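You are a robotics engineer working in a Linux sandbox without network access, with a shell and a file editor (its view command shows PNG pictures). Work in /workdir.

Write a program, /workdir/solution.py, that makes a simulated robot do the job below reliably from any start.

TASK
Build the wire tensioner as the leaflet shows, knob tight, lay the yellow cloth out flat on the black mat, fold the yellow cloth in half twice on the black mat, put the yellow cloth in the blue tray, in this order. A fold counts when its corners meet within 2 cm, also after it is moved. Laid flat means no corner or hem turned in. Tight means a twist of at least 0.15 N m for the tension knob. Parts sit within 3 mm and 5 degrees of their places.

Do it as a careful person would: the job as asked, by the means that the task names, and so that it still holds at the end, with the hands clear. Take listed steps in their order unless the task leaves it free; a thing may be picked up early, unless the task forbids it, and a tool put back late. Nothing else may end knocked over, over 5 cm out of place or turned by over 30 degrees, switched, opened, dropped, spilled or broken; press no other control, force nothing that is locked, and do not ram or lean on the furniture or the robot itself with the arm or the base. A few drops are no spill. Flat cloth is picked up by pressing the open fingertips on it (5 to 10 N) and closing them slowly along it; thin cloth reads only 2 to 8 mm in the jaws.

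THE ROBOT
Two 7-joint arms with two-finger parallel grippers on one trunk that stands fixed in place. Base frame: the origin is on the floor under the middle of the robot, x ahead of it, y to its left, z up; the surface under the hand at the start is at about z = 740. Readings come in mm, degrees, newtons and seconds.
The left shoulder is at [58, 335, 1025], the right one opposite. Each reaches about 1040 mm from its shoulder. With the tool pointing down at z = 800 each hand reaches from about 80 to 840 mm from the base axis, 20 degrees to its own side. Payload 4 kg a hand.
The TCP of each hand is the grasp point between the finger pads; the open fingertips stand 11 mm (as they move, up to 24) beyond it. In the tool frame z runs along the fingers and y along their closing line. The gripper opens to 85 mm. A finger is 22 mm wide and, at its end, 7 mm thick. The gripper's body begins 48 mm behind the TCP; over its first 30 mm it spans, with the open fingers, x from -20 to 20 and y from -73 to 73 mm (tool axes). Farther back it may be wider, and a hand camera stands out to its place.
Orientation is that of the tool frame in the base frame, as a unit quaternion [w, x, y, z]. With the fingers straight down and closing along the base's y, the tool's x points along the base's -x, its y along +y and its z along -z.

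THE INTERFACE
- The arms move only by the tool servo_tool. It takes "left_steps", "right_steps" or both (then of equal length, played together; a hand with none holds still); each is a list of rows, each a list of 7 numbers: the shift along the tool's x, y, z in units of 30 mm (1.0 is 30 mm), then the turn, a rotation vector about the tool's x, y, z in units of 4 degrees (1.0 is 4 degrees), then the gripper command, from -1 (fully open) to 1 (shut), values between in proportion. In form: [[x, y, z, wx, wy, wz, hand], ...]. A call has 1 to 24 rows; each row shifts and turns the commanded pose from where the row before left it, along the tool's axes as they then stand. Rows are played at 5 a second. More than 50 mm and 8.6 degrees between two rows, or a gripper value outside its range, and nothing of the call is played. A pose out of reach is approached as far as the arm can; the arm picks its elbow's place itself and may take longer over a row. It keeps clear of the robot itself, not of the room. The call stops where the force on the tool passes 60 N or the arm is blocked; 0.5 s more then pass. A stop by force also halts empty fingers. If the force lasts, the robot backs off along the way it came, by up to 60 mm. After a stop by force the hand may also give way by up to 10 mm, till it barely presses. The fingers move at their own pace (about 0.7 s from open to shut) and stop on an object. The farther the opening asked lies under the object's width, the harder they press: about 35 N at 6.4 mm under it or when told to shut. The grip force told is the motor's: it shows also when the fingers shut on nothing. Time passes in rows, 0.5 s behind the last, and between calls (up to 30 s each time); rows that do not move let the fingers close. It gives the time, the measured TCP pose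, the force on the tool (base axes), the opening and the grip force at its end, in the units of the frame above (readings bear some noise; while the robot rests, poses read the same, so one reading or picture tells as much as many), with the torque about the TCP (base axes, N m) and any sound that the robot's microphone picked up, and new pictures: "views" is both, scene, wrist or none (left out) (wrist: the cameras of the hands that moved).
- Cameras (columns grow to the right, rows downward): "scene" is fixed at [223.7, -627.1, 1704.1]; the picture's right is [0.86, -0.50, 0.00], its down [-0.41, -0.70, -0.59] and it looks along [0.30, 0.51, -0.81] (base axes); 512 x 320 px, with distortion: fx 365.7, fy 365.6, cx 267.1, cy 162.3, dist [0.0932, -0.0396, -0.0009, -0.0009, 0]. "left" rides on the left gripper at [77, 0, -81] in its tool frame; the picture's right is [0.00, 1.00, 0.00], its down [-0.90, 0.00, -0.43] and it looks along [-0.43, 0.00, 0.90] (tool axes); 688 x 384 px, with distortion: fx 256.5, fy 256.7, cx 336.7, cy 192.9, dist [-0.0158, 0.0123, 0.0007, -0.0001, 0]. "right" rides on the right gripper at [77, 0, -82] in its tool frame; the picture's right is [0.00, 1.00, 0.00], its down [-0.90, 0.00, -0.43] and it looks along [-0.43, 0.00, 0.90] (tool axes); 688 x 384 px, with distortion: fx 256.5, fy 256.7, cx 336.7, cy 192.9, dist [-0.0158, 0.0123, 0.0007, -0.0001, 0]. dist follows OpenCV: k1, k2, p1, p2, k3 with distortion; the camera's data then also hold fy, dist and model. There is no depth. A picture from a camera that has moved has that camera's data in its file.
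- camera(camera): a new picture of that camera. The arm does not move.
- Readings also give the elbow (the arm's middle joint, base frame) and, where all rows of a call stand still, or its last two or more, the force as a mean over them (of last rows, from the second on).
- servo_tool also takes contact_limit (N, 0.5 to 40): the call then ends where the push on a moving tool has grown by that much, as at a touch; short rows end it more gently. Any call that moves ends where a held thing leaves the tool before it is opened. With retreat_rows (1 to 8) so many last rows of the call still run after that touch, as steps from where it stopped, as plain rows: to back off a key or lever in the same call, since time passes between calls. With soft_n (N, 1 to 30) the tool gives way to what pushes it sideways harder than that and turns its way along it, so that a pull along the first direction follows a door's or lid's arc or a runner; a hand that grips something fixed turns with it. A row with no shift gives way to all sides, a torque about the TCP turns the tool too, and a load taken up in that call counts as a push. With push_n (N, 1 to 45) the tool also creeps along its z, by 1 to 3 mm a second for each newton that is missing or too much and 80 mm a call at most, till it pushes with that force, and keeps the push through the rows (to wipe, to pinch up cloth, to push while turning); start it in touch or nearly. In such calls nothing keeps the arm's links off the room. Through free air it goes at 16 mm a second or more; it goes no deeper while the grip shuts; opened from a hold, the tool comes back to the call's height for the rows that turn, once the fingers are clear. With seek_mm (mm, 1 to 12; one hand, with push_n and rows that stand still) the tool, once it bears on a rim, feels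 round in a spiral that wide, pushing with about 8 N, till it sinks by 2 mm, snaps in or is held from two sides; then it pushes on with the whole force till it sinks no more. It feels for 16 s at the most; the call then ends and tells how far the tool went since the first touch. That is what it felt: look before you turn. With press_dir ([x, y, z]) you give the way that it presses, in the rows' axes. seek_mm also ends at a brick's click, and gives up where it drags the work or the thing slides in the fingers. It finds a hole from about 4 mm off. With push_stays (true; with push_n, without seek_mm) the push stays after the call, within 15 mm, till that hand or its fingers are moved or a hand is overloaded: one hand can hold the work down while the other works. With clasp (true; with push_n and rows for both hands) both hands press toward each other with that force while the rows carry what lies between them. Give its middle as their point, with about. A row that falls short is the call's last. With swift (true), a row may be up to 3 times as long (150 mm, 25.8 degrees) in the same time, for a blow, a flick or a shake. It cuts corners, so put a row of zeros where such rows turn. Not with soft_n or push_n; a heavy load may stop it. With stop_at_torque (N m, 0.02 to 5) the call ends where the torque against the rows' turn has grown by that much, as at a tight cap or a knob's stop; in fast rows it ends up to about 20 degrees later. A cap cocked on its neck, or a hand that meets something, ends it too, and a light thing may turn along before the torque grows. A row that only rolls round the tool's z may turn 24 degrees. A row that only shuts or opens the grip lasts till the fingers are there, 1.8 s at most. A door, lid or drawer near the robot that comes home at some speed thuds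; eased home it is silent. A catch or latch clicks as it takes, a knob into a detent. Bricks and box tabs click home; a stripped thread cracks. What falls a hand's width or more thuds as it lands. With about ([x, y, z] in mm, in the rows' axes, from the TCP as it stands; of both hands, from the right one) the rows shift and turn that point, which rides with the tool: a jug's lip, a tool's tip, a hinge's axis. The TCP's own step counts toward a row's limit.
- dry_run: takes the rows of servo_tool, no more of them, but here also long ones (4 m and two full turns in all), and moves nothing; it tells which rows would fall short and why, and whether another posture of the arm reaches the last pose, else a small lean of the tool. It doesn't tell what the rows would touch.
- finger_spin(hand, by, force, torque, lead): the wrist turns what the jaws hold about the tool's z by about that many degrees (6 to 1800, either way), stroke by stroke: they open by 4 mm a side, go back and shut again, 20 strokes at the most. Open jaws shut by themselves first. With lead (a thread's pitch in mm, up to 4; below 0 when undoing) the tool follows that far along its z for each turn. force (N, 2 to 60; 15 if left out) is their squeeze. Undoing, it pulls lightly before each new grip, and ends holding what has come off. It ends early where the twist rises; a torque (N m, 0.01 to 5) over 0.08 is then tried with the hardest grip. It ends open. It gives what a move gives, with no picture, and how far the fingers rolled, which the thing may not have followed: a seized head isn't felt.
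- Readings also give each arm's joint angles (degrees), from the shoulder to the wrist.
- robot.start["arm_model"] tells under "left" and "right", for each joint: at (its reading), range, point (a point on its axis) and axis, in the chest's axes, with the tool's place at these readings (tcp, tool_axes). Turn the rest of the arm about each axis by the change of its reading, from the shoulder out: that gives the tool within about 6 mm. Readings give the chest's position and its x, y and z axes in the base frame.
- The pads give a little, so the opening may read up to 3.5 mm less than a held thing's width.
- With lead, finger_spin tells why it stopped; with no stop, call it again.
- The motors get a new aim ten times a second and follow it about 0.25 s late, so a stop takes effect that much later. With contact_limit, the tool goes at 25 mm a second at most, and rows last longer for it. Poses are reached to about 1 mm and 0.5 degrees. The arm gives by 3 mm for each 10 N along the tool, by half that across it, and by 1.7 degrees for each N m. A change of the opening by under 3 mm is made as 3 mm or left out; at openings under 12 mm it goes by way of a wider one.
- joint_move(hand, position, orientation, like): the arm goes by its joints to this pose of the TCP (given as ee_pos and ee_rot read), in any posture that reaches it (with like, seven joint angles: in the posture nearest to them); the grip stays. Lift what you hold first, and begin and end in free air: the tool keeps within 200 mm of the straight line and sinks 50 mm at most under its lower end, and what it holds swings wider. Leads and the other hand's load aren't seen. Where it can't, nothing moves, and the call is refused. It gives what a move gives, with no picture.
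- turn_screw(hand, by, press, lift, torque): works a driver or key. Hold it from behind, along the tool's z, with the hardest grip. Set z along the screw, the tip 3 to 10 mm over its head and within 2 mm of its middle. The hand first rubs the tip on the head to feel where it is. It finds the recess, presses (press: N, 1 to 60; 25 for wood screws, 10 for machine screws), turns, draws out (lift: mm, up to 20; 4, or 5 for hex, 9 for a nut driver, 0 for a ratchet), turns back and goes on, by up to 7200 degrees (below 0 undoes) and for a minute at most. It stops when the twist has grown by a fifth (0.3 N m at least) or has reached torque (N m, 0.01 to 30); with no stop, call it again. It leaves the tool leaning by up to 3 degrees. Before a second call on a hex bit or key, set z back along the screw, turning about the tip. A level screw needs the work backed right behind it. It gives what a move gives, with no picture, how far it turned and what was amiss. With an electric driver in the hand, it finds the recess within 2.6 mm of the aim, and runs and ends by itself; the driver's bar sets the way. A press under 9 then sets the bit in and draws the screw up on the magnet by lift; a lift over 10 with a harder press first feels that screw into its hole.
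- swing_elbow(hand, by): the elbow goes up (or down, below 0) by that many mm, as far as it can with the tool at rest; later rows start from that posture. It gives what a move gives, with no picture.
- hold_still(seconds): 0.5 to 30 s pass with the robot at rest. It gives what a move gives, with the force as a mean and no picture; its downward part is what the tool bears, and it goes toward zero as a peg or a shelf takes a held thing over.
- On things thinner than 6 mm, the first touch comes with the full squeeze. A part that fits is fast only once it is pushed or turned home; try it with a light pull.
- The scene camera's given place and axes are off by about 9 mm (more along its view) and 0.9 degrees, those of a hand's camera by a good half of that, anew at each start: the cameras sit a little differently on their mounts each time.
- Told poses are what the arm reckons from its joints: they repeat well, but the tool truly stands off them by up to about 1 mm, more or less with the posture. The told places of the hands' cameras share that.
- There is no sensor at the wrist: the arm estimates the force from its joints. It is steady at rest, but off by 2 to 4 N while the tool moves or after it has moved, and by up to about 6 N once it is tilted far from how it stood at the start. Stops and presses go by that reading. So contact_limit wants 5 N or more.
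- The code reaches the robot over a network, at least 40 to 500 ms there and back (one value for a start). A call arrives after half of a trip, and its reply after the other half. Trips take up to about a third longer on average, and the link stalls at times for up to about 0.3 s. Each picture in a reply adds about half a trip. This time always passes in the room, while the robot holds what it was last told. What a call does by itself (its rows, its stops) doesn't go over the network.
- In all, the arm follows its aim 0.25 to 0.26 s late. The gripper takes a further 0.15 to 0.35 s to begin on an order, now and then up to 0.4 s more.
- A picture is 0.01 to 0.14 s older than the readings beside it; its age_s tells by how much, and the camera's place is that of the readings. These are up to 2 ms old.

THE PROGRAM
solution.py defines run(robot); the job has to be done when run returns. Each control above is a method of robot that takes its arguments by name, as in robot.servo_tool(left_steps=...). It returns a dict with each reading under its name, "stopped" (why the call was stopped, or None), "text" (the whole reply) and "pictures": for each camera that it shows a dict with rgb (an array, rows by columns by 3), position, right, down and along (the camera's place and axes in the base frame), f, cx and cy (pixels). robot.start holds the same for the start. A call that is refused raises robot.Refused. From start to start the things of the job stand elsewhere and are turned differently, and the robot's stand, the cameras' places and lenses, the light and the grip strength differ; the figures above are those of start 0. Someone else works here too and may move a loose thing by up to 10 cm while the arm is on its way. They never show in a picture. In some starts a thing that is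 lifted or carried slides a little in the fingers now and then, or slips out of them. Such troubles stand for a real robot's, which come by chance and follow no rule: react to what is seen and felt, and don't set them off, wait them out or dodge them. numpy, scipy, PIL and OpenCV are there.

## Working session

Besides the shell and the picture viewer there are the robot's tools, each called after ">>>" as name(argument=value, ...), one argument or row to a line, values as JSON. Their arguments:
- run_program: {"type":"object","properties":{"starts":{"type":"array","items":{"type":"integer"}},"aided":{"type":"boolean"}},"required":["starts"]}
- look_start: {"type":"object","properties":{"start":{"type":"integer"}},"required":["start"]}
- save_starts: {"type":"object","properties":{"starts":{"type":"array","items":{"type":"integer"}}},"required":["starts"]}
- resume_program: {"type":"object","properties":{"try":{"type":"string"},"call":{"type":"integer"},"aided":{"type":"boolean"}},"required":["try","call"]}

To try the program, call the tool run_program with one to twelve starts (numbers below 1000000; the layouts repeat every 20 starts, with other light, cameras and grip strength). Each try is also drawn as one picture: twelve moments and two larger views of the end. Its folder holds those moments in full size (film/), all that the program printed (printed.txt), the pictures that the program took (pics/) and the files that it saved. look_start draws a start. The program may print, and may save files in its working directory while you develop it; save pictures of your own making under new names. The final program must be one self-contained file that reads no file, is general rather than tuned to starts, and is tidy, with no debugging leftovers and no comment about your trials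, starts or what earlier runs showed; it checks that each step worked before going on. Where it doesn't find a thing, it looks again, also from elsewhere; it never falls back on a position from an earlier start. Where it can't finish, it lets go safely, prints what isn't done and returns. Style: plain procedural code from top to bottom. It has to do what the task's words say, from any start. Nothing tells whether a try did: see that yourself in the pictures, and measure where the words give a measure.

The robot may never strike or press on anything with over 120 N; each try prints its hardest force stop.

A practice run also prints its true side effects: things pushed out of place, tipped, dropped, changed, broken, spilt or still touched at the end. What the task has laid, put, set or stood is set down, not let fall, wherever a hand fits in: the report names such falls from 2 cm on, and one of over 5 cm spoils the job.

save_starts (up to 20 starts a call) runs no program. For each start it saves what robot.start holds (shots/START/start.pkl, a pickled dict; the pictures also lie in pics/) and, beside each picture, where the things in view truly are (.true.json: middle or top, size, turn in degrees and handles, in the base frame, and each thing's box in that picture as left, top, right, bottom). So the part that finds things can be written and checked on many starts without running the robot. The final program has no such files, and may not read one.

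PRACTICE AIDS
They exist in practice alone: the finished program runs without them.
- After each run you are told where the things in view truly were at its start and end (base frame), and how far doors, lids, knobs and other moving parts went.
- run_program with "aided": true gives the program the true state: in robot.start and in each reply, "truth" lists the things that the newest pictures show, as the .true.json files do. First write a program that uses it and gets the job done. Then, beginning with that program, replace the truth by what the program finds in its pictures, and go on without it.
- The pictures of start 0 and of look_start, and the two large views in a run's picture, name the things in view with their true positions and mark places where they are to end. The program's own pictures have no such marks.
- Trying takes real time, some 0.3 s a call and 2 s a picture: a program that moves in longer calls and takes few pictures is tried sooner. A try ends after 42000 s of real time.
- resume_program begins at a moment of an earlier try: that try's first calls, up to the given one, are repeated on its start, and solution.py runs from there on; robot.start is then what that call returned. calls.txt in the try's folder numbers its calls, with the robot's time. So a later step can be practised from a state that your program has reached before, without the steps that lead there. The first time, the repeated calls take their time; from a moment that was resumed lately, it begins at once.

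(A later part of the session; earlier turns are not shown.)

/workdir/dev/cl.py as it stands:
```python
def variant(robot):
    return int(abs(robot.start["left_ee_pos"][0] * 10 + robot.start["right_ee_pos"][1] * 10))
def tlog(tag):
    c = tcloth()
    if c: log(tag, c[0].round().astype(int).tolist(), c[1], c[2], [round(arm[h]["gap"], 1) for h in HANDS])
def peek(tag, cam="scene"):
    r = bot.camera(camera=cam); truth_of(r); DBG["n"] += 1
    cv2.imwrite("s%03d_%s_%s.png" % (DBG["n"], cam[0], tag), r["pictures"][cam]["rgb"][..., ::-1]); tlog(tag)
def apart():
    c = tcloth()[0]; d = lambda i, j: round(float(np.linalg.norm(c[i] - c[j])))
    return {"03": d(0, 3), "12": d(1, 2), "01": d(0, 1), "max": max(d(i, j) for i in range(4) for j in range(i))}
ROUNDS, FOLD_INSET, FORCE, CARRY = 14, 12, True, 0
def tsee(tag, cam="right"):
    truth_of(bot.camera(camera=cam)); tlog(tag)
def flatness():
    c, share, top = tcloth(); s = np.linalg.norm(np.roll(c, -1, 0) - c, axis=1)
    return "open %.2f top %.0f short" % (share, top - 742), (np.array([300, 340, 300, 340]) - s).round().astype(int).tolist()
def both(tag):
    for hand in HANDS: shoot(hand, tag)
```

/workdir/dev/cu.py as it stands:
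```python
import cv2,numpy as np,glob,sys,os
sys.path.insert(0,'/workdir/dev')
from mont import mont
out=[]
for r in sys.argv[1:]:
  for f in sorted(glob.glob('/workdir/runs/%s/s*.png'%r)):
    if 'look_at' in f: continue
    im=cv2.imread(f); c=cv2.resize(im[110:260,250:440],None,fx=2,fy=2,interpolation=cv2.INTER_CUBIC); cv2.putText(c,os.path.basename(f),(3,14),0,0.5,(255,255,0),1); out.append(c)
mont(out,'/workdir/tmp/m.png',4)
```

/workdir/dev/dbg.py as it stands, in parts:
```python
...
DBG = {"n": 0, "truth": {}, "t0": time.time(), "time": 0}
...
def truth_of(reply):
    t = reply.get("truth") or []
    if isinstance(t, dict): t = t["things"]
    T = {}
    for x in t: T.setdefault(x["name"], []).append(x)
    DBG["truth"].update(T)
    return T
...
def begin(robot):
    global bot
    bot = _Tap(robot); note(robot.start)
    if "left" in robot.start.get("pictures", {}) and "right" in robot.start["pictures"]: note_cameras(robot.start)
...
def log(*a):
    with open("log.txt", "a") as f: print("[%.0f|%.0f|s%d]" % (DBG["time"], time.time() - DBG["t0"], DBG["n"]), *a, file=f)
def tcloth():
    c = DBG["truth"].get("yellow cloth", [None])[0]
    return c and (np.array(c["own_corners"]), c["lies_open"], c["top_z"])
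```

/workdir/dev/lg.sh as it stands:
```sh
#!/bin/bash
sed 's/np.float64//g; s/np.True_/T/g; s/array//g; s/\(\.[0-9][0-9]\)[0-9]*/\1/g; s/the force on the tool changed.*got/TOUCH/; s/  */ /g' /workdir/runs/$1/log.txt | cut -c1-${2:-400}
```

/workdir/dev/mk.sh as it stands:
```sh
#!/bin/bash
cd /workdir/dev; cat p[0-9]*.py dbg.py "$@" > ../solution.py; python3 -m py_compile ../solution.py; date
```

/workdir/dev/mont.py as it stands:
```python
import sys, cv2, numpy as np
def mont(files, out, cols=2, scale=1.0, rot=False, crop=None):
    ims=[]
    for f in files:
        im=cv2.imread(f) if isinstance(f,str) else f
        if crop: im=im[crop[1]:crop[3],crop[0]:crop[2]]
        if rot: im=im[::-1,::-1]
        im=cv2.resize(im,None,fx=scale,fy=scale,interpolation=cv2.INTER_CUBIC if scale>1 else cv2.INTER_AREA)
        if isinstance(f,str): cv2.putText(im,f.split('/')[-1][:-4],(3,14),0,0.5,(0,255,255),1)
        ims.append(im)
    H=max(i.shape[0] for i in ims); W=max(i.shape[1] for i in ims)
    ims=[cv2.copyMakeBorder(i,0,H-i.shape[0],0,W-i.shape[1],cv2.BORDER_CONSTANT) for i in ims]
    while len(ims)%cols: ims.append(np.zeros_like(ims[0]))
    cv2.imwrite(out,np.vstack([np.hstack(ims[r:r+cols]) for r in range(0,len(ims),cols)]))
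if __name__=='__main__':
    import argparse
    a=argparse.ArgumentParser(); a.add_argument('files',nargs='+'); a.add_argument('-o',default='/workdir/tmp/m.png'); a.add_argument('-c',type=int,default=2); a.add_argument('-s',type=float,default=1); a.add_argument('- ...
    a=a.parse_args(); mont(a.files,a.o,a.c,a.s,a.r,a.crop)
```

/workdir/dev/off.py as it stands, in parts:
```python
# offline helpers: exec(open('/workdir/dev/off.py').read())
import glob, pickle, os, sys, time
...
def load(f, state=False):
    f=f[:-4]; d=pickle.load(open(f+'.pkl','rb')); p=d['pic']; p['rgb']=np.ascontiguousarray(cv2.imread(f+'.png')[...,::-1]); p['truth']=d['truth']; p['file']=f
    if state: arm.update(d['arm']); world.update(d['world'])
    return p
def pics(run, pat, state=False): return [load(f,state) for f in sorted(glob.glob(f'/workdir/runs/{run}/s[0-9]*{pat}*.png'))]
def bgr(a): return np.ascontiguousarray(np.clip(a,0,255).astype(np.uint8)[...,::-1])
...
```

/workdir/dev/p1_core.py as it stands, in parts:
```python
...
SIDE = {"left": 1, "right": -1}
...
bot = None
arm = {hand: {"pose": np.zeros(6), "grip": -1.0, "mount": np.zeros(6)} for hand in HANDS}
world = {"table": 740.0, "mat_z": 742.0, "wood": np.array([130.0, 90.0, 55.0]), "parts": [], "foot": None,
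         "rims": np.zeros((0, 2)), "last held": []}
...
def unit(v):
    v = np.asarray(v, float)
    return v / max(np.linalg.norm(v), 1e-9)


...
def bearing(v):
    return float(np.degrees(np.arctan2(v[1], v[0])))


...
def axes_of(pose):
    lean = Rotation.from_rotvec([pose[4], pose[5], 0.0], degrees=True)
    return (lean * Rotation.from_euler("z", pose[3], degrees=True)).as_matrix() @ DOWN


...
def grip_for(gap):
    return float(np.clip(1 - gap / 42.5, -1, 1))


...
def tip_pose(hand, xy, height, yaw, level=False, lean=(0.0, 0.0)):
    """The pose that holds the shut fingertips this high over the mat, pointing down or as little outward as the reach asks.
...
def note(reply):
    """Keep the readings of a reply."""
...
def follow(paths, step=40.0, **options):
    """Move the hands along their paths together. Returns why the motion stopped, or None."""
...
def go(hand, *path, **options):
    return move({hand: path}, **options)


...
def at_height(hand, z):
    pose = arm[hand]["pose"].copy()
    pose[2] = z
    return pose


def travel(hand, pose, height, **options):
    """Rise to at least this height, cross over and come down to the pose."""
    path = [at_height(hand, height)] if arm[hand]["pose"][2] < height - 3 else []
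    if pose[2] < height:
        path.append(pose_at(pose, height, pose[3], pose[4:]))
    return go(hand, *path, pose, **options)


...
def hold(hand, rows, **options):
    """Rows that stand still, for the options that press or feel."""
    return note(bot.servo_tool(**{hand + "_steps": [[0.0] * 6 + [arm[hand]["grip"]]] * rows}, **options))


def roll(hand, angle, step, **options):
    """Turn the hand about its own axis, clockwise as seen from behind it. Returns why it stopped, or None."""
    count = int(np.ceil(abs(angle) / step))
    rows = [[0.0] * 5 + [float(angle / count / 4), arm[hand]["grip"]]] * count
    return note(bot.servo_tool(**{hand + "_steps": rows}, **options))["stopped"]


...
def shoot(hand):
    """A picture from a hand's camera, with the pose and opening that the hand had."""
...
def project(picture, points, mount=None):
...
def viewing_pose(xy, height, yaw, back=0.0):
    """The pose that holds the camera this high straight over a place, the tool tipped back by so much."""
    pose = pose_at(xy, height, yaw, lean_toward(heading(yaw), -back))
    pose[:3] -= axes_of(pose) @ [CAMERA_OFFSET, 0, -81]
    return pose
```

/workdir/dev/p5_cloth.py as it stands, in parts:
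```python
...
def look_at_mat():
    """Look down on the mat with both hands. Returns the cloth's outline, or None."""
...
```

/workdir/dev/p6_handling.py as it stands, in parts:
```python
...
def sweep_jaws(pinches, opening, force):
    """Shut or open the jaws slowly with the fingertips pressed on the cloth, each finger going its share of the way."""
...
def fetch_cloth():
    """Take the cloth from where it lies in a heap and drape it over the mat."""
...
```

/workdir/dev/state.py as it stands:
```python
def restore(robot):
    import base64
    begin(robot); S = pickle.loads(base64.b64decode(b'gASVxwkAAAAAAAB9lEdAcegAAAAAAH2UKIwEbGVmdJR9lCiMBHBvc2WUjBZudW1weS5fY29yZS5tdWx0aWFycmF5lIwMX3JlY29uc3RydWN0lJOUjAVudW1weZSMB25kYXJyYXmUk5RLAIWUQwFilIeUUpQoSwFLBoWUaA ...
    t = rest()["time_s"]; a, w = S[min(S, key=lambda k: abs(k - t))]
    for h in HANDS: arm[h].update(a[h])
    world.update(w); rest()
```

```bash
cd /workdir/dev; ./lg.sh 044_start27 | cut -c1-220; python3 cu.py 044_start27
```

```text
[290|4|s2] VIEW [[720, -108, 747], [421, -91, 743], [411, 220, 744], [690, 213, 753]] 0.93 764.0 [85.1, 85.1]
[298|18|s2] pressed [[720, -108, 747], [421, -91, 743], [411, 220, 744], [708, 232, 742]] 0.94 764.0 [0.0, 85.1]
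[300|22|s2] [700.1 223.1 767.4 137.1 -0. 0.3] [-5. -0.3 8.7]
[302|26|s2] lifted [[720, -108, 747], [421, -91, 743], [411, 220, 744], [697, 221, 762]] 0.93 764.0 [0.0, 85.1]
[305|28|s3] iron8_1 [[720, -108, 747], [421, -91, 743], [411, 220, 744], [697, 221, 762]] 0.93 764.0 [85.1, 85.1]
[314|43|s3] pressed [[720, -108, 747], [421, -91, 743], [411, 220, 744], [708, 232, 742]] 0.94 764.0 [0.0, 85.1]
[325|68|s3] [700.4 223.1 767.3 136.9 -0.4 -0.1] [-2.3 0.6 8.7]
[327|72|s3] lifted [[720, -108, 747], [421, -91, 743], [411, 220, 744], [697, 221, 762]] 0.93 764.0 [0.0, 85.1]
[330|75|s4] iron8_10 [[720, -108, 747], [421, -91, 743], [411, 220, 744], [697, 221, 762]] 0.93 764.0 [85.1, 85.1]
[339|90|s4] pressed [[720, -108, 747], [421, -91, 743], [411, 220, 744], [708, 232, 743]] 0.94 764.0 [0.0, 85.1]
[370|150|s4] [700.4 222.6 767.3 136.9 -0.1 -0.2] [-3.4 -0.1 7.9]
[372|154|s4] lifted [[720, -108, 747], [421, -91, 743], [411, 220, 744], [698, 221, 762]] 0.93 764.0 [0.0, 85.1]
[376|157|s5] iron8_30 [[720, -108, 747], [421, -91, 743], [411, 220, 744], [698, 221, 762]] 0.93 764.0 [85.1, 85.1]
[384|173|s5] pressed [[720, -108, 747], [421, -91, 743], [412, 221, 744], [711, 232, 742]] 0.93 763.0 [0.0, 85.1]
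[387|180|s5] [702.6 222.4 767.2 137.2 0.1 -0.4] [-8.8 2.1 25.3]
[389|184|s5] lifted [[720, -108, 747], [421, -91, 743], [412, 221, 744], [700, 221, 761]] 0.93 763.0 [0.0, 85.1]
[393|187|s6] iron25_2 [[720, -108, 747], [421, -91, 743], [412, 221, 744], [700, 221, 761]] 0.93 763.0 [84.7, 85.1]
[423|204|s6] later [[720, -108, 747], [421, -91, 743], [412, 221, 744], [700, 221, 761]] 0.93 763.0 [84.7, 85.1]
```

View /workdir/tmp/m.png

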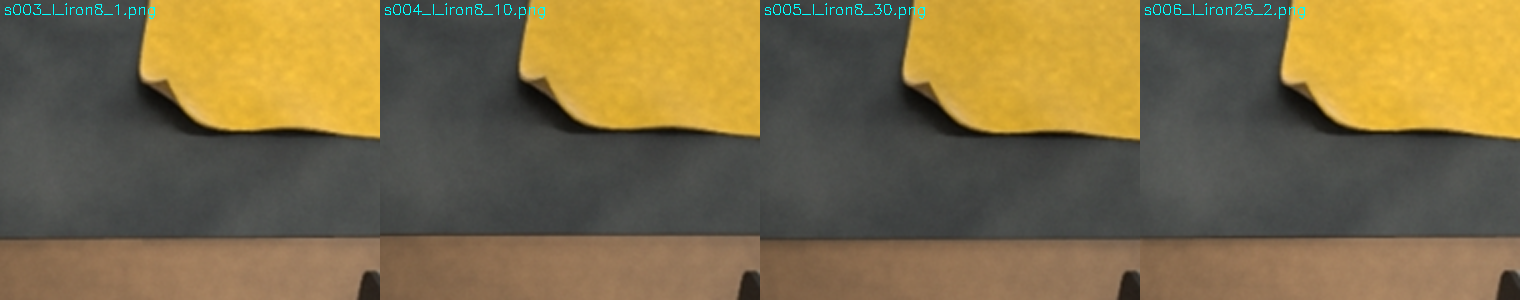

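```bash
cd /workdir; ls shots | tr '\n' ' '; python3 - <<'E'
import json,glob,pickle,numpy as np
for s in (4,5,7):
    for h in ('left','scene'):
        for x in json.load(open(f'/workdir/shots/{s}/pics/000_{h}.true.json'))['things']:
            if x['name']=='yellow cloth': print(s,h,x)
for d in ('024_start7','040_start27','025_start4','040_start24','016_start5','040_start25'):
    for f in sorted(glob.glob(f'/workdir/runs/{d}/s*.pkl')):
        T=pickle.load(open(f,'rb'))['truth'].get('yellow cloth')
        if T: print(d,f[-24:],T[0]['own_corners']); break
E
```

```text
0 1 10 11 12 13 14 15 16 17 18 19 2 3 4 5 6 7 8 9 4 left {'name': 'yellow cloth', 'centre': [699.0, 408.0, 760.0], 'corners': [[794.0, 440.0, 759.0], [691.0, 516.0, 745.0], [597.0, 392.0, 758.0], [707.0, 311.0, 746.0]], 'top_z': 798.0, 'own_corners': [[774.0, 438.0, 781.0], [691.0, 516.0, 745.0], [601.0, 392.0, 776.0], [690.0, 315.0, 745.0]], 'lies_open': 0.25, 'box': [397, 236, 493, 310]}
4 scene {'name': 'yellow cloth', 'centre': [699.0, 408.0, 760.0], 'corners': [[794.0, 440.0, 759.0], [691.0, 516.0, 745.0], [597.0, 392.0, 758.0], [707.0, 311.0, 746.0]], 'top_z': 798.0, 'own_corners': [[774.0, 438.0, 781.0], [691.0, 516.0, 745.0], [601.0, 392.0, 776.0], [690.0, 315.0, 745.0]], 'lies_open': 0.25, 'box': [166, 37, 210, 61]}
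5 left {'name': 'yellow cloth', 'centre': [627.0, 359.0, 760.0], 'corners': [[686.0, 440.0, 759.0], [558.0, 443.0, 745.0], [553.0, 288.0, 758.0], [689.0, 284.0, 746.0]], 'top_z': 798.0, 'own_corners': [[671.0, 427.0, 781.0], [558.0, 443.0, 745.0], [556.0, 290.0, 776.0], [673.0, 278.0, 745.0]], 'lies_open': 0.24, 'box': [415, 180, 504, 247]}
5 scene {'name': 'yellow cloth', 'centre': [627.0, 359.0, 760.0], 'corners': [[686.0, 440.0, 759.0], [558.0, 443.0, 745.0], [553.0, 288.0, 758.0], [689.0, 284.0, 746.0]], 'top_z': 798.0, 'own_corners': [[671.0, 427.0, 781.0], [558.0, 443.0, 745.0], [556.0, 290.0, 776.0], [673.0, 278.0, 745.0]], 'lies_open': 0.24, 'box': [173, 75, 218, 103]}
7 left {'name': 'yellow cloth', 'centre': [771.0, 382.0, 760.0], 'corners': [[857.0, 432.0, 759.0], [742.0, 486.0, 745.0], [674.0, 346.0, 758.0], [798.0, 288.0, 746.0]], 'top_z': 798.0, 'own_corners': [[839.0, 426.0, 781.0], [742.0, 486.0, 745.0], [679.0, 346.0, 776.0], [781.0, 289.0, 745.0]], 'lies_open': 0.24, 'box': [379, 261, 450, 324]}
7 scene {'name': 'yellow cloth', 'centre': [771.0, 382.0, 760.0], 'corners': [[857.0, 432.0, 759.0], [742.0, 486.0, 745.0], [674.0, 346.0, 758.0], [798.0, 288.0, 746.0]], 'top_z': 798.0, 'own_corners': [[839.0, 426.0, 781.0], [742.0, 486.0, 745.0], [679.0, 346.0, 776.0], [781.0, 289.0, 745.0]], 'lies_open': 0.24, 'box': [192, 99, 232, 127]}
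024_start7 /s001_l_look_for_mat.pkl [[839.0, 426.0, 781.0], [742.0, 486.0, 745.0], [679.0, 346.0, 776.0], [781.0, 289.0, 745.0]]
040_start27 /s001_l_look_for_mat.pkl [[839.0, 426.0, 781.0], [742.0, 486.0, 745.0], [679.0, 346.0, 776.0], [781.0, 289.0, 745.0]]
025_start4 /s001_l_look_for_mat.pkl [[774.0, 438.0, 781.0], [691.0, 516.0, 745.0], [601.0, 392.0, 776.0], [690.0, 315.0, 745.0]]
040_start24 /s001_l_look_for_mat.pkl [[774.0, 438.0, 781.0], [691.0, 516.0, 745.0], [601.0, 392.0, 776.0], [690.0, 315.0, 745.0]]
016_start5 /s001_l_look_for_mat.pkl [[671.0, 427.0, 781.0], [558.0, 443.0, 745.0], [556.0, 290.0, 776.0], [673.0, 278.0, 745.0]]
040_start25 /s001_l_look_for_mat.pkl [[671.0, 427.0, 781.0], [558.0, 443.0, 745.0], [556.0, 290.0, 776.0], [673.0, 278.0, 745.0]]
```

```bash
cd /workdir; python3 - <<'E'
import json,glob,pickle,numpy as np
for s in range(20):
    for x in json.load(open(f'/workdir/shots/{s}/pics/000_scene.true.json'))['things']:
        if x['name']=='yellow cloth':
            c=np.array(x['own_corners']); print(s,x['centre'],c[:,2],x['top_z'],np.linalg.norm(np.roll(c,-1,0)-c,axis=1).round(), round(np.degrees(np.arctan2(*(c[0]-c[2])[1::-1]))))
E
cd dev; python3 - <<'E'
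exec(open('/workdir/dev/off.py').read())
ims=[]
for s in (20,21,22,23,24,25,26,27):
    f=sorted(glob.glob(f'/workdir/runs/040_start{s}/s*fetch_cloth.png'))[0]; p=load(f,True); T=p['truth']['yellow cloth'][0]
    im=bgr(p['rgb'])[:, 150:540]; im=cv2.resize(im,None,fx=1.2,fy=1.2,interpolation=cv2.INTER_CUBIC)
    for i,k in enumerate(T['own_corners']):
        q=((project(p,np.array(k))-(150,0))*1.2).astype(int); cv2.circle(im,tuple(map(int,q)),3,(255,0,255),1); cv2.putText(im,str(i),(int(q[0])+5,int(q[1])),0,0.45,(255,0,0),1)
    ims.append(im)
mont(ims,'/workdir/tmp/m.png',4)
E
```

```text
0 [811.0, 379.0, 760.0] [781. 745. 776. 745.] 798.0 [121. 157. 122. 154.] 82
1 [593.0, 425.0, 760.0] [781. 745. 776. 745.] 798.0 [119. 156. 121. 154.] 51
2 [722.0, 377.0, 760.0] [781. 745. 776. 745.] 798.0 [120. 157. 121. 153.] 63
3 [859.0, 369.0, 760.0] [781. 745. 776. 745.] 798.0 [120. 157. 122. 154.] 62
4 [699.0, 408.0, 760.0] [781. 745. 776. 745.] 798.0 [119. 156. 122. 153.] 15
5 [627.0, 359.0, 760.0] [781. 745. 776. 745.] 798.0 [120. 156. 122. 153.] 50
6 [707.0, 457.0, 760.0] [781. 745. 776. 745.] 798.0 [120. 157. 122. 153.] 46
7 [771.0, 382.0, 760.0] [781. 745. 776. 745.] 798.0 [120. 157. 121. 153.] 27
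8 [733.0, 326.0, 760.0] [781. 745. 776. 745.] 798.0 [120. 157. 121. 154.] 66
9 [635.0, 286.0, 760.0] [781. 745. 776. 745.] 798.0 [119. 156. 122. 153.] 40
10 [824.0, 419.0, 760.0] [781. 745. 776. 745.] 798.0 [120. 157. 121. 153.] 27
11 [688.0, 352.0, 760.0] [781. 745. 776. 745.] 798.0 [120. 156. 122. 153.] 47
12 [759.0, 366.0, 760.0] [781. 745. 776. 745.] 798.0 [120. 156. 122. 153.] 82
13 [720.0, 406.0, 760.0] [781. 745. 776. 745.] 798.0 [120. 157. 121. 153.] 65
14 [756.0, 369.0, 760.0] [781. 745. 776. 745.] 798.0 [121. 157. 122. 154.] 55
15 [691.0, 329.0, 760.0] [781. 745. 776. 745.] 798.0 [120. 157. 122. 153.] 43
16 [632.0, 363.0, 760.0] [781. 745. 776. 745.] 798.0 [119. 156. 121. 154.] 20
17 [632.0, 329.0, 760.0] [781. 745. 776. 745.] 798.0 [119. 157. 121. 153.] 52
18 [691.0, 430.0, 760.0] [781. 745. 776. 745.] 798.0 [119. 156. 121. 153.] 51
19 [621.0, 359.0, 760.0] [781. 745. 776. 745.] 798.0 [119. 157. 121. 154.] 68
```

View /workdir/tmp/m.png

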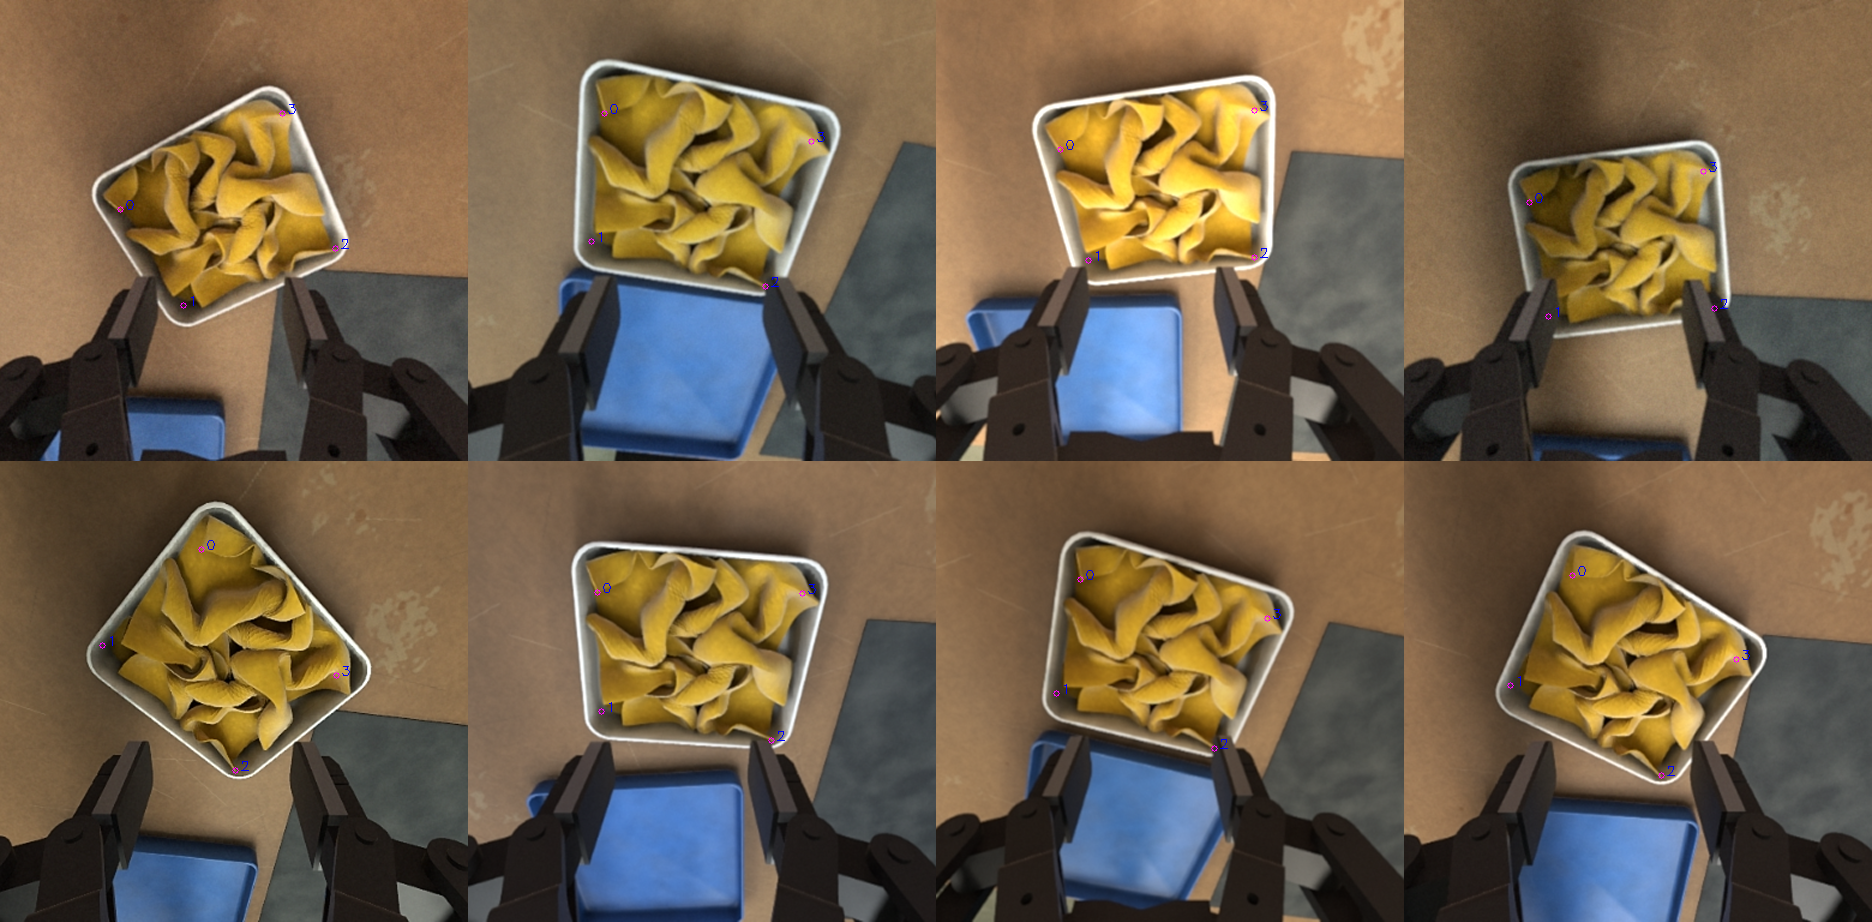

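```bash
cd /workdir/dev; cat > c19.py <<'E'
def closeup(k, tag):
    c = tcloth()[0]; at = c[k][:2]; hand = "left"
    arm[hand]["grip"] = -1.0
    side = np.array([0.0, SIDE[hand]])
    travel(hand, viewing_pose(at + 85 * side, world["table"] + 175, bearing(side), 45), 830, step=48, within=15); shoot(hand, tag); tlog(tag)
def iron(k, force, upto, gap):
    c = tcloth()[0]; at = c[k][:2]; out = unit(unit(at - c[k - 1][:2]) + unit(at - c[(k + 1) % 4][:2]))
    hand = "left"
    arm[hand]["grip"] = 1.0; yaw = bearing(out) + 90
    travel(hand, tip_pose(hand, at - 45 * out, 30, yaw, level=True), 830, step=48)
    follow({hand: [tip_pose(hand, at + s * out, 4, yaw, level=True) for s in (-45, 5)]}, 6)
    hold(hand, 4, push_n=5); tsee("pressed"); tip = tcloth()[0][k][:2]
    follow({hand: [tip_pose(hand, arm[hand]["pose"], 3, yaw, level=True), tip_pose(hand, tip - upto * out, 3, yaw, level=True)]}, 4)
    sweep_jaws({hand: {"gap": gap, "share": 1.0, "line": bearing(-out) + 180, "yaw": yaw}}, True, force) if 0 else None
    hold(hand, 5, push_n=force); tsee("pressed2"); log(arm[hand]["pose"], arm[hand]["force"])
    sgn = float(np.sign(axes_of(arm[hand]["pose"])[:2, 1] @ -out)); gaps = np.linspace(0, gap, 9)
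    note(bot.servo_tool(left_steps=[[0, sgn * (b - a) / 60, 0, 0, 0, 0, grip_for(b)] for a, b in zip(gaps, gaps[1:])], push_n=force)); arm[hand]["grip"] = grip_for(gap)
    tsee("opened"); log(arm[hand]["pose"], arm[hand]["force"])
    go(hand, at_height(hand, 830)); closeup(k, "iron%d_%d" % (force, upto))
def run(robot):
    restore(robot); outline = look_at_mat(); tlog("VIEW"); k = 3
    for a in SEQ: iron(3, *a)
SEQ = [(12, 5, 40), (30, 5, 40), (40, 3, 40)]
E
./mk.sh cl.py state.py c19.py
```

```text
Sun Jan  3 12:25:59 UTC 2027
```

>>> resume_program(
  try="040_start27",
  call=118,
  aided=true,
)

```text
start 27: the program ran to its end; ended at 348 s after 43 calls; force stops 0; side effects: none; picture: runs/045_start27/film.png
truly, at the start (base frame, mm): tensioner foot middle [486.0, -234.0, 791.0], turned 132.0 degrees; pressure disc middle [556.0, -361.0, 744.0], turned -122.0 degrees; felt pad middle [447.0, -463.0, 745.0], turned -173.0 degrees; felt pad middle [431.0, -367.0, 745.0], turned 151.0 degrees; pressure disc middle [716.0, -202.0, 744.0], turned 176.0 degrees; buffer sleeve middle [775.0, -232.0, 751.0], turned 165.0 degrees; thrust collar middle [585.0, -473.0, 744.0], turned -74.0 degrees; tension knob middle [659.0, -416.0, 748.0], turned 99.0 degrees; yellow cloth middle [771.0, 382.0, 760.0], its own corners [[839.0, 426.0, 781.0], [742.0, 486.0, 745.0], [679.0, 346.0, 776.0], [781.0, 289.0, 745.0]], 24% lying open; black mat top [595.0, 50.0, 742.0], turned -90.0 degrees; tray top [502.0, 408.0, 744.0], turned -91.0 degrees; blue tray middle [502.0, 408.0, 752.0], turned -91.0 degrees
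truly, at the end (base frame, mm): tensioner foot middle [486.0, -234.0, 791.0], turned 132.0 degrees; pressure disc middle [556.0, -361.0, 744.0], turned -122.0 degrees; felt pad middle [447.0, -463.0, 745.0], turned -173.0 degrees; felt pad middle [431.0, -367.0, 745.0], turned 151.0 degrees; pressure disc middle [716.0, -202.0, 744.0], turned 176.0 degrees; buffer sleeve middle [775.0, -232.0, 751.0], turned 165.0 degrees; thrust collar middle [585.0, -473.0, 744.0], turned -74.0 degrees; tension knob middle [659.0, -416.0, 748.0], turned 99.0 degrees; yellow cloth middle [576.0, 77.0, 745.0], its own corners [[730.0, -98.0, 748.0], [433.0, -86.0, 743.0], [425.0, 235.0, 744.0], [712.0, 229.0, 763.0]], 95% lying open; black mat top [595.0, 50.0, 742.0], turned -90.0 degrees; tray top [502.0, 408.0, 744.0], turned -91.0 degrees; white tub middle [770.0, 383.0, 760.0], turned -115.0 degrees; blue tray middle [502.0, 408.0, 752.0], turned -91.0 degrees
```

```bash
cd /workdir/dev; ./lg.sh 045_start27 | cut -c1-220; python3 cu.py 045_start27
```

```text
[290|4|s2] VIEW [[720, -108, 747], [421, -91, 743], [411, 220, 744], [690, 213, 753]] 0.93 764.0 [85.1, 85.1]
[298|18|s2] pressed [[720, -108, 747], [421, -91, 743], [411, 220, 744], [703, 227, 752]] 0.93 764.0 [0.0, 85.1]
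[301|29|s2] pressed2 [[724, -104, 748], [425, -91, 743], [413, 223, 743], [708, 232, 752]] 0.93 762.0 [0.0, 85.1]
[301|29|s2] [699.5 222.1 767.3 136.8 0. -0.3] [-4.8 -1.6 10.3]
[304|39|s2] opened [[724, -104, 748], [425, -91, 743], [413, 224, 743], [708, 232, 750]] 0.93 763.0 [44.0, 85.1]
[304|39|s2] [687.5 209.1 764.3 137. 0.2 -0.6] [-1.2 2.5 9.1]
[309|45|s3] iron12_5 [[724, -104, 748], [425, -91, 743], [413, 224, 743], [697, 220, 760]] 0.93 763.0 [85.1, 85.1]
[317|59|s3] pressed [[724, -104, 748], [425, -91, 743], [413, 224, 743], [711, 235, 743]] 0.93 763.0 [0.0, 85.1]
[321|69|s3] pressed2 [[728, -100, 748], [430, -88, 743], [421, 231, 743], [720, 240, 743]] 0.96 762.0 [0.0, 85.1]
[321|69|s3] [710.5 230.6 767.1 137.3 -0.2 -0.2] [-8.3 -0. 20.7]
[323|76|s3] opened [[728, -100, 748], [430, -88, 743], [421, 231, 743], [707, 231, 742]] 0.93 762.0 [58.5, 85.1]
[323|76|s3] [695.7 218.6 750. 137.1 0.1 -0.1] [-0.2 2.1 7.3]
[329|82|s4] iron30_5 [[728, -100, 748], [430, -88, 743], [421, 231, 743], [708, 228, 762]] 0.95 762.0 [84.7, 85.1]
[337|96|s4] pressed [[728, -100, 748], [430, -88, 743], [421, 231, 743], [718, 239, 742]] 0.95 762.0 [0.0, 85.1]
[340|107|s4] pressed2 [[730, -98, 748], [433, -86, 743], [425, 235, 744], [726, 243, 742]] 0.96 763.0 [0.0, 85.1]
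[340|107|s4] [719.8 236.3 767.2 136.6 -0.1 -0.7] [-9.1 0. 23.6]
[342|115|s4] opened [[730, -98, 748], [433, -86, 743], [425, 235, 744], [713, 234, 742]] 0.93 763.0 [78.8, 85.1]
[342|115|s4] [702.4 222.9 741.7 136.7 0.1 -0. ] [0.8 0.5 5.3]
[348|121|s5] iron40_3 [[730, -98, 748], [433, -86, 743], [425, 235, 744], [712, 229, 763]] 0.95 763.0 [85.1, 85.1]
```

View /workdir/tmp/m.png

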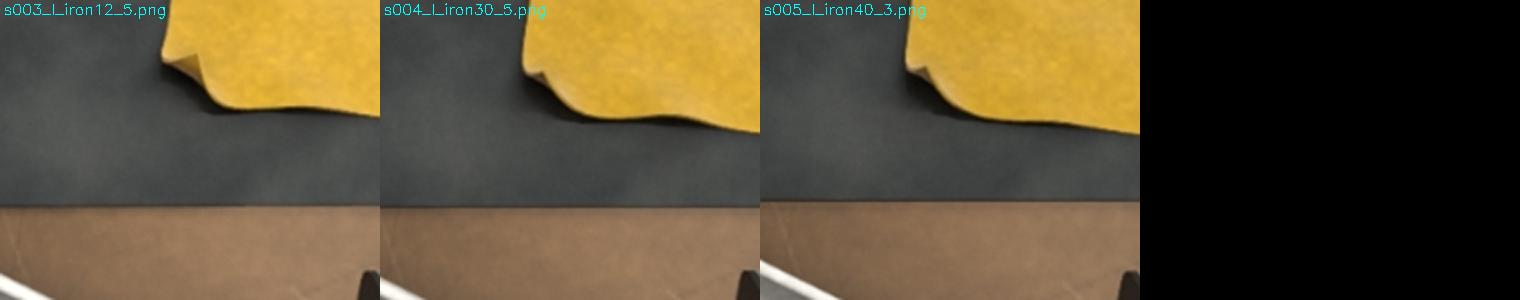

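```bash
cd /workdir/dev
cat > c20.py <<'E'
def run(robot):
    begin(robot); truth_of(robot.start); c = tcloth()[0]; mid = c[:, :2].mean(0); log(DBG["truth"].get("white tub"))
    arm["left"]["grip"] = -1.0
    for off, h, yaw, back in (((0, 0), 230, 180, 25), ((0, 0), 175, 180, 25), ((-70, 0), 190, 180, 45), ((0, 70), 190, 90, 45), ((0, -70), 190, 270, 45)):
        travel("left", viewing_pose(mid + off, 740 + h, yaw, back), 900, step=48, within=15); shoot("left", "heap")
    log(DBG["truth"].get("white tub"))
E
./mk.sh cl.py c20.py
```

```text
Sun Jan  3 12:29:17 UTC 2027
```

>>> run_program(
  starts=[5],
  aided=true,
)

```text
start 5: the program ran to its end; ended at 25 s after 12 calls; force stops 0; side effects: none; picture: runs/046_start5/film.png
truly, at the start (base frame, mm): tensioner foot middle [416.0, -389.0, 791.0], turned -11.0 degrees; pressure disc middle [308.0, -316.0, 744.0], turned -61.0 degrees; felt pad middle [314.0, -499.0, 745.0], turned 151.0 degrees; felt pad middle [328.0, -237.0, 745.0], turned 141.0 degrees; pressure disc middle [483.0, -291.0, 744.0], turned 178.0 degrees; buffer sleeve middle [630.0, -233.0, 751.0], turned -5.0 degrees; thrust collar middle [573.0, -306.0, 744.0], turned -107.0 degrees; tension knob middle [632.0, -436.0, 748.0], turned 125.0 degrees; yellow cloth middle [627.0, 359.0, 760.0], its own corners [[671.0, 427.0, 781.0], [558.0, 443.0, 745.0], [556.0, 290.0, 776.0], [673.0, 278.0, 745.0]], 24% lying open; black mat top [445.0, 0.0, 742.0], turned -90.0 degrees; tray top [366.0, 401.0, 744.0], turned -83.0 degrees; tensioner leaflet middle [794.0, -417.0, 873.0], turned -87.0 degrees
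truly, at the end (base frame, mm): tensioner foot middle [416.0, -389.0, 791.0], turned -11.0 degrees; pressure disc middle [308.0, -316.0, 744.0], turned -61.0 degrees; felt pad middle [314.0, -499.0, 745.0], turned 151.0 degrees; felt pad middle [328.0, -237.0, 745.0], turned 141.0 degrees; pressure disc middle [483.0, -291.0, 744.0], turned 178.0 degrees; buffer sleeve middle [630.0, -233.0, 751.0], turned -5.0 degrees; thrust collar middle [573.0, -306.0, 744.0], turned -107.0 degrees; tension knob middle [632.0, -436.0, 748.0], turned 125.0 degrees; yellow cloth middle [627.0, 359.0, 760.0], its own corners [[671.0, 427.0, 781.0], [558.0, 443.0, 745.0], [556.0, 290.0, 776.0], [673.0, 278.0, 745.0]], 24% lying open; black mat top [445.0, 0.0, 742.0], turned -90.0 degrees; tray top [366.0, 401.0, 744.0], turned -83.0 degrees; white tub middle [626.0, 360.0, 760.0], turned -91.0 degrees; blue tray middle [366.0, 401.0, 752.0], turned -83.0 degrees; tensioner leaflet middle [794.0, -417.0, 873.0], turned -87.0 degrees
```

```bash
cd /workdir/dev; ./lg.sh 046_start5 600; python3 - <<'E'
exec(open('/workdir/dev/off.py').read())
ims=[]
for p in pics('046_start5','heap')[1:]:
    T=p['truth']['yellow cloth'][0]; c=project(p,np.array(T['centre'])); o=np.clip(c-(180,150),0,(688-360,384-300)).astype(int)
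    im=bgr(p['rgb'])[o[1]:o[1]+300,o[0]:o[0]+360]; im=cv2.resize(im,None,fx=2.4,fy=2.4,interpolation=cv2.INTER_CUBIC)
    for i,k in enumerate(T['own_corners']):
        q=((project(p,np.array(k))-o)*2.4).astype(int); cv2.circle(im,tuple(map(int,q)),3,(255,0,255),1); cv2.putText(im,str(i),(int(q[0])+5,int(q[1])),0,0.6,(255,0,0),1)
    ims.append(im)
mont(ims,'/workdir/tmp/m.png',2)
E
```

```text
[0|0|s0] None
[25|19|s5] [{'name': 'white tub', 'centre': [626.0, 360.0, 760.0], 'size': [170.0, 150.0, 40.0], 'yaw': -91.0, 'tilt': 0, 'foot_top_z': [740.0, 780.0]}]
```

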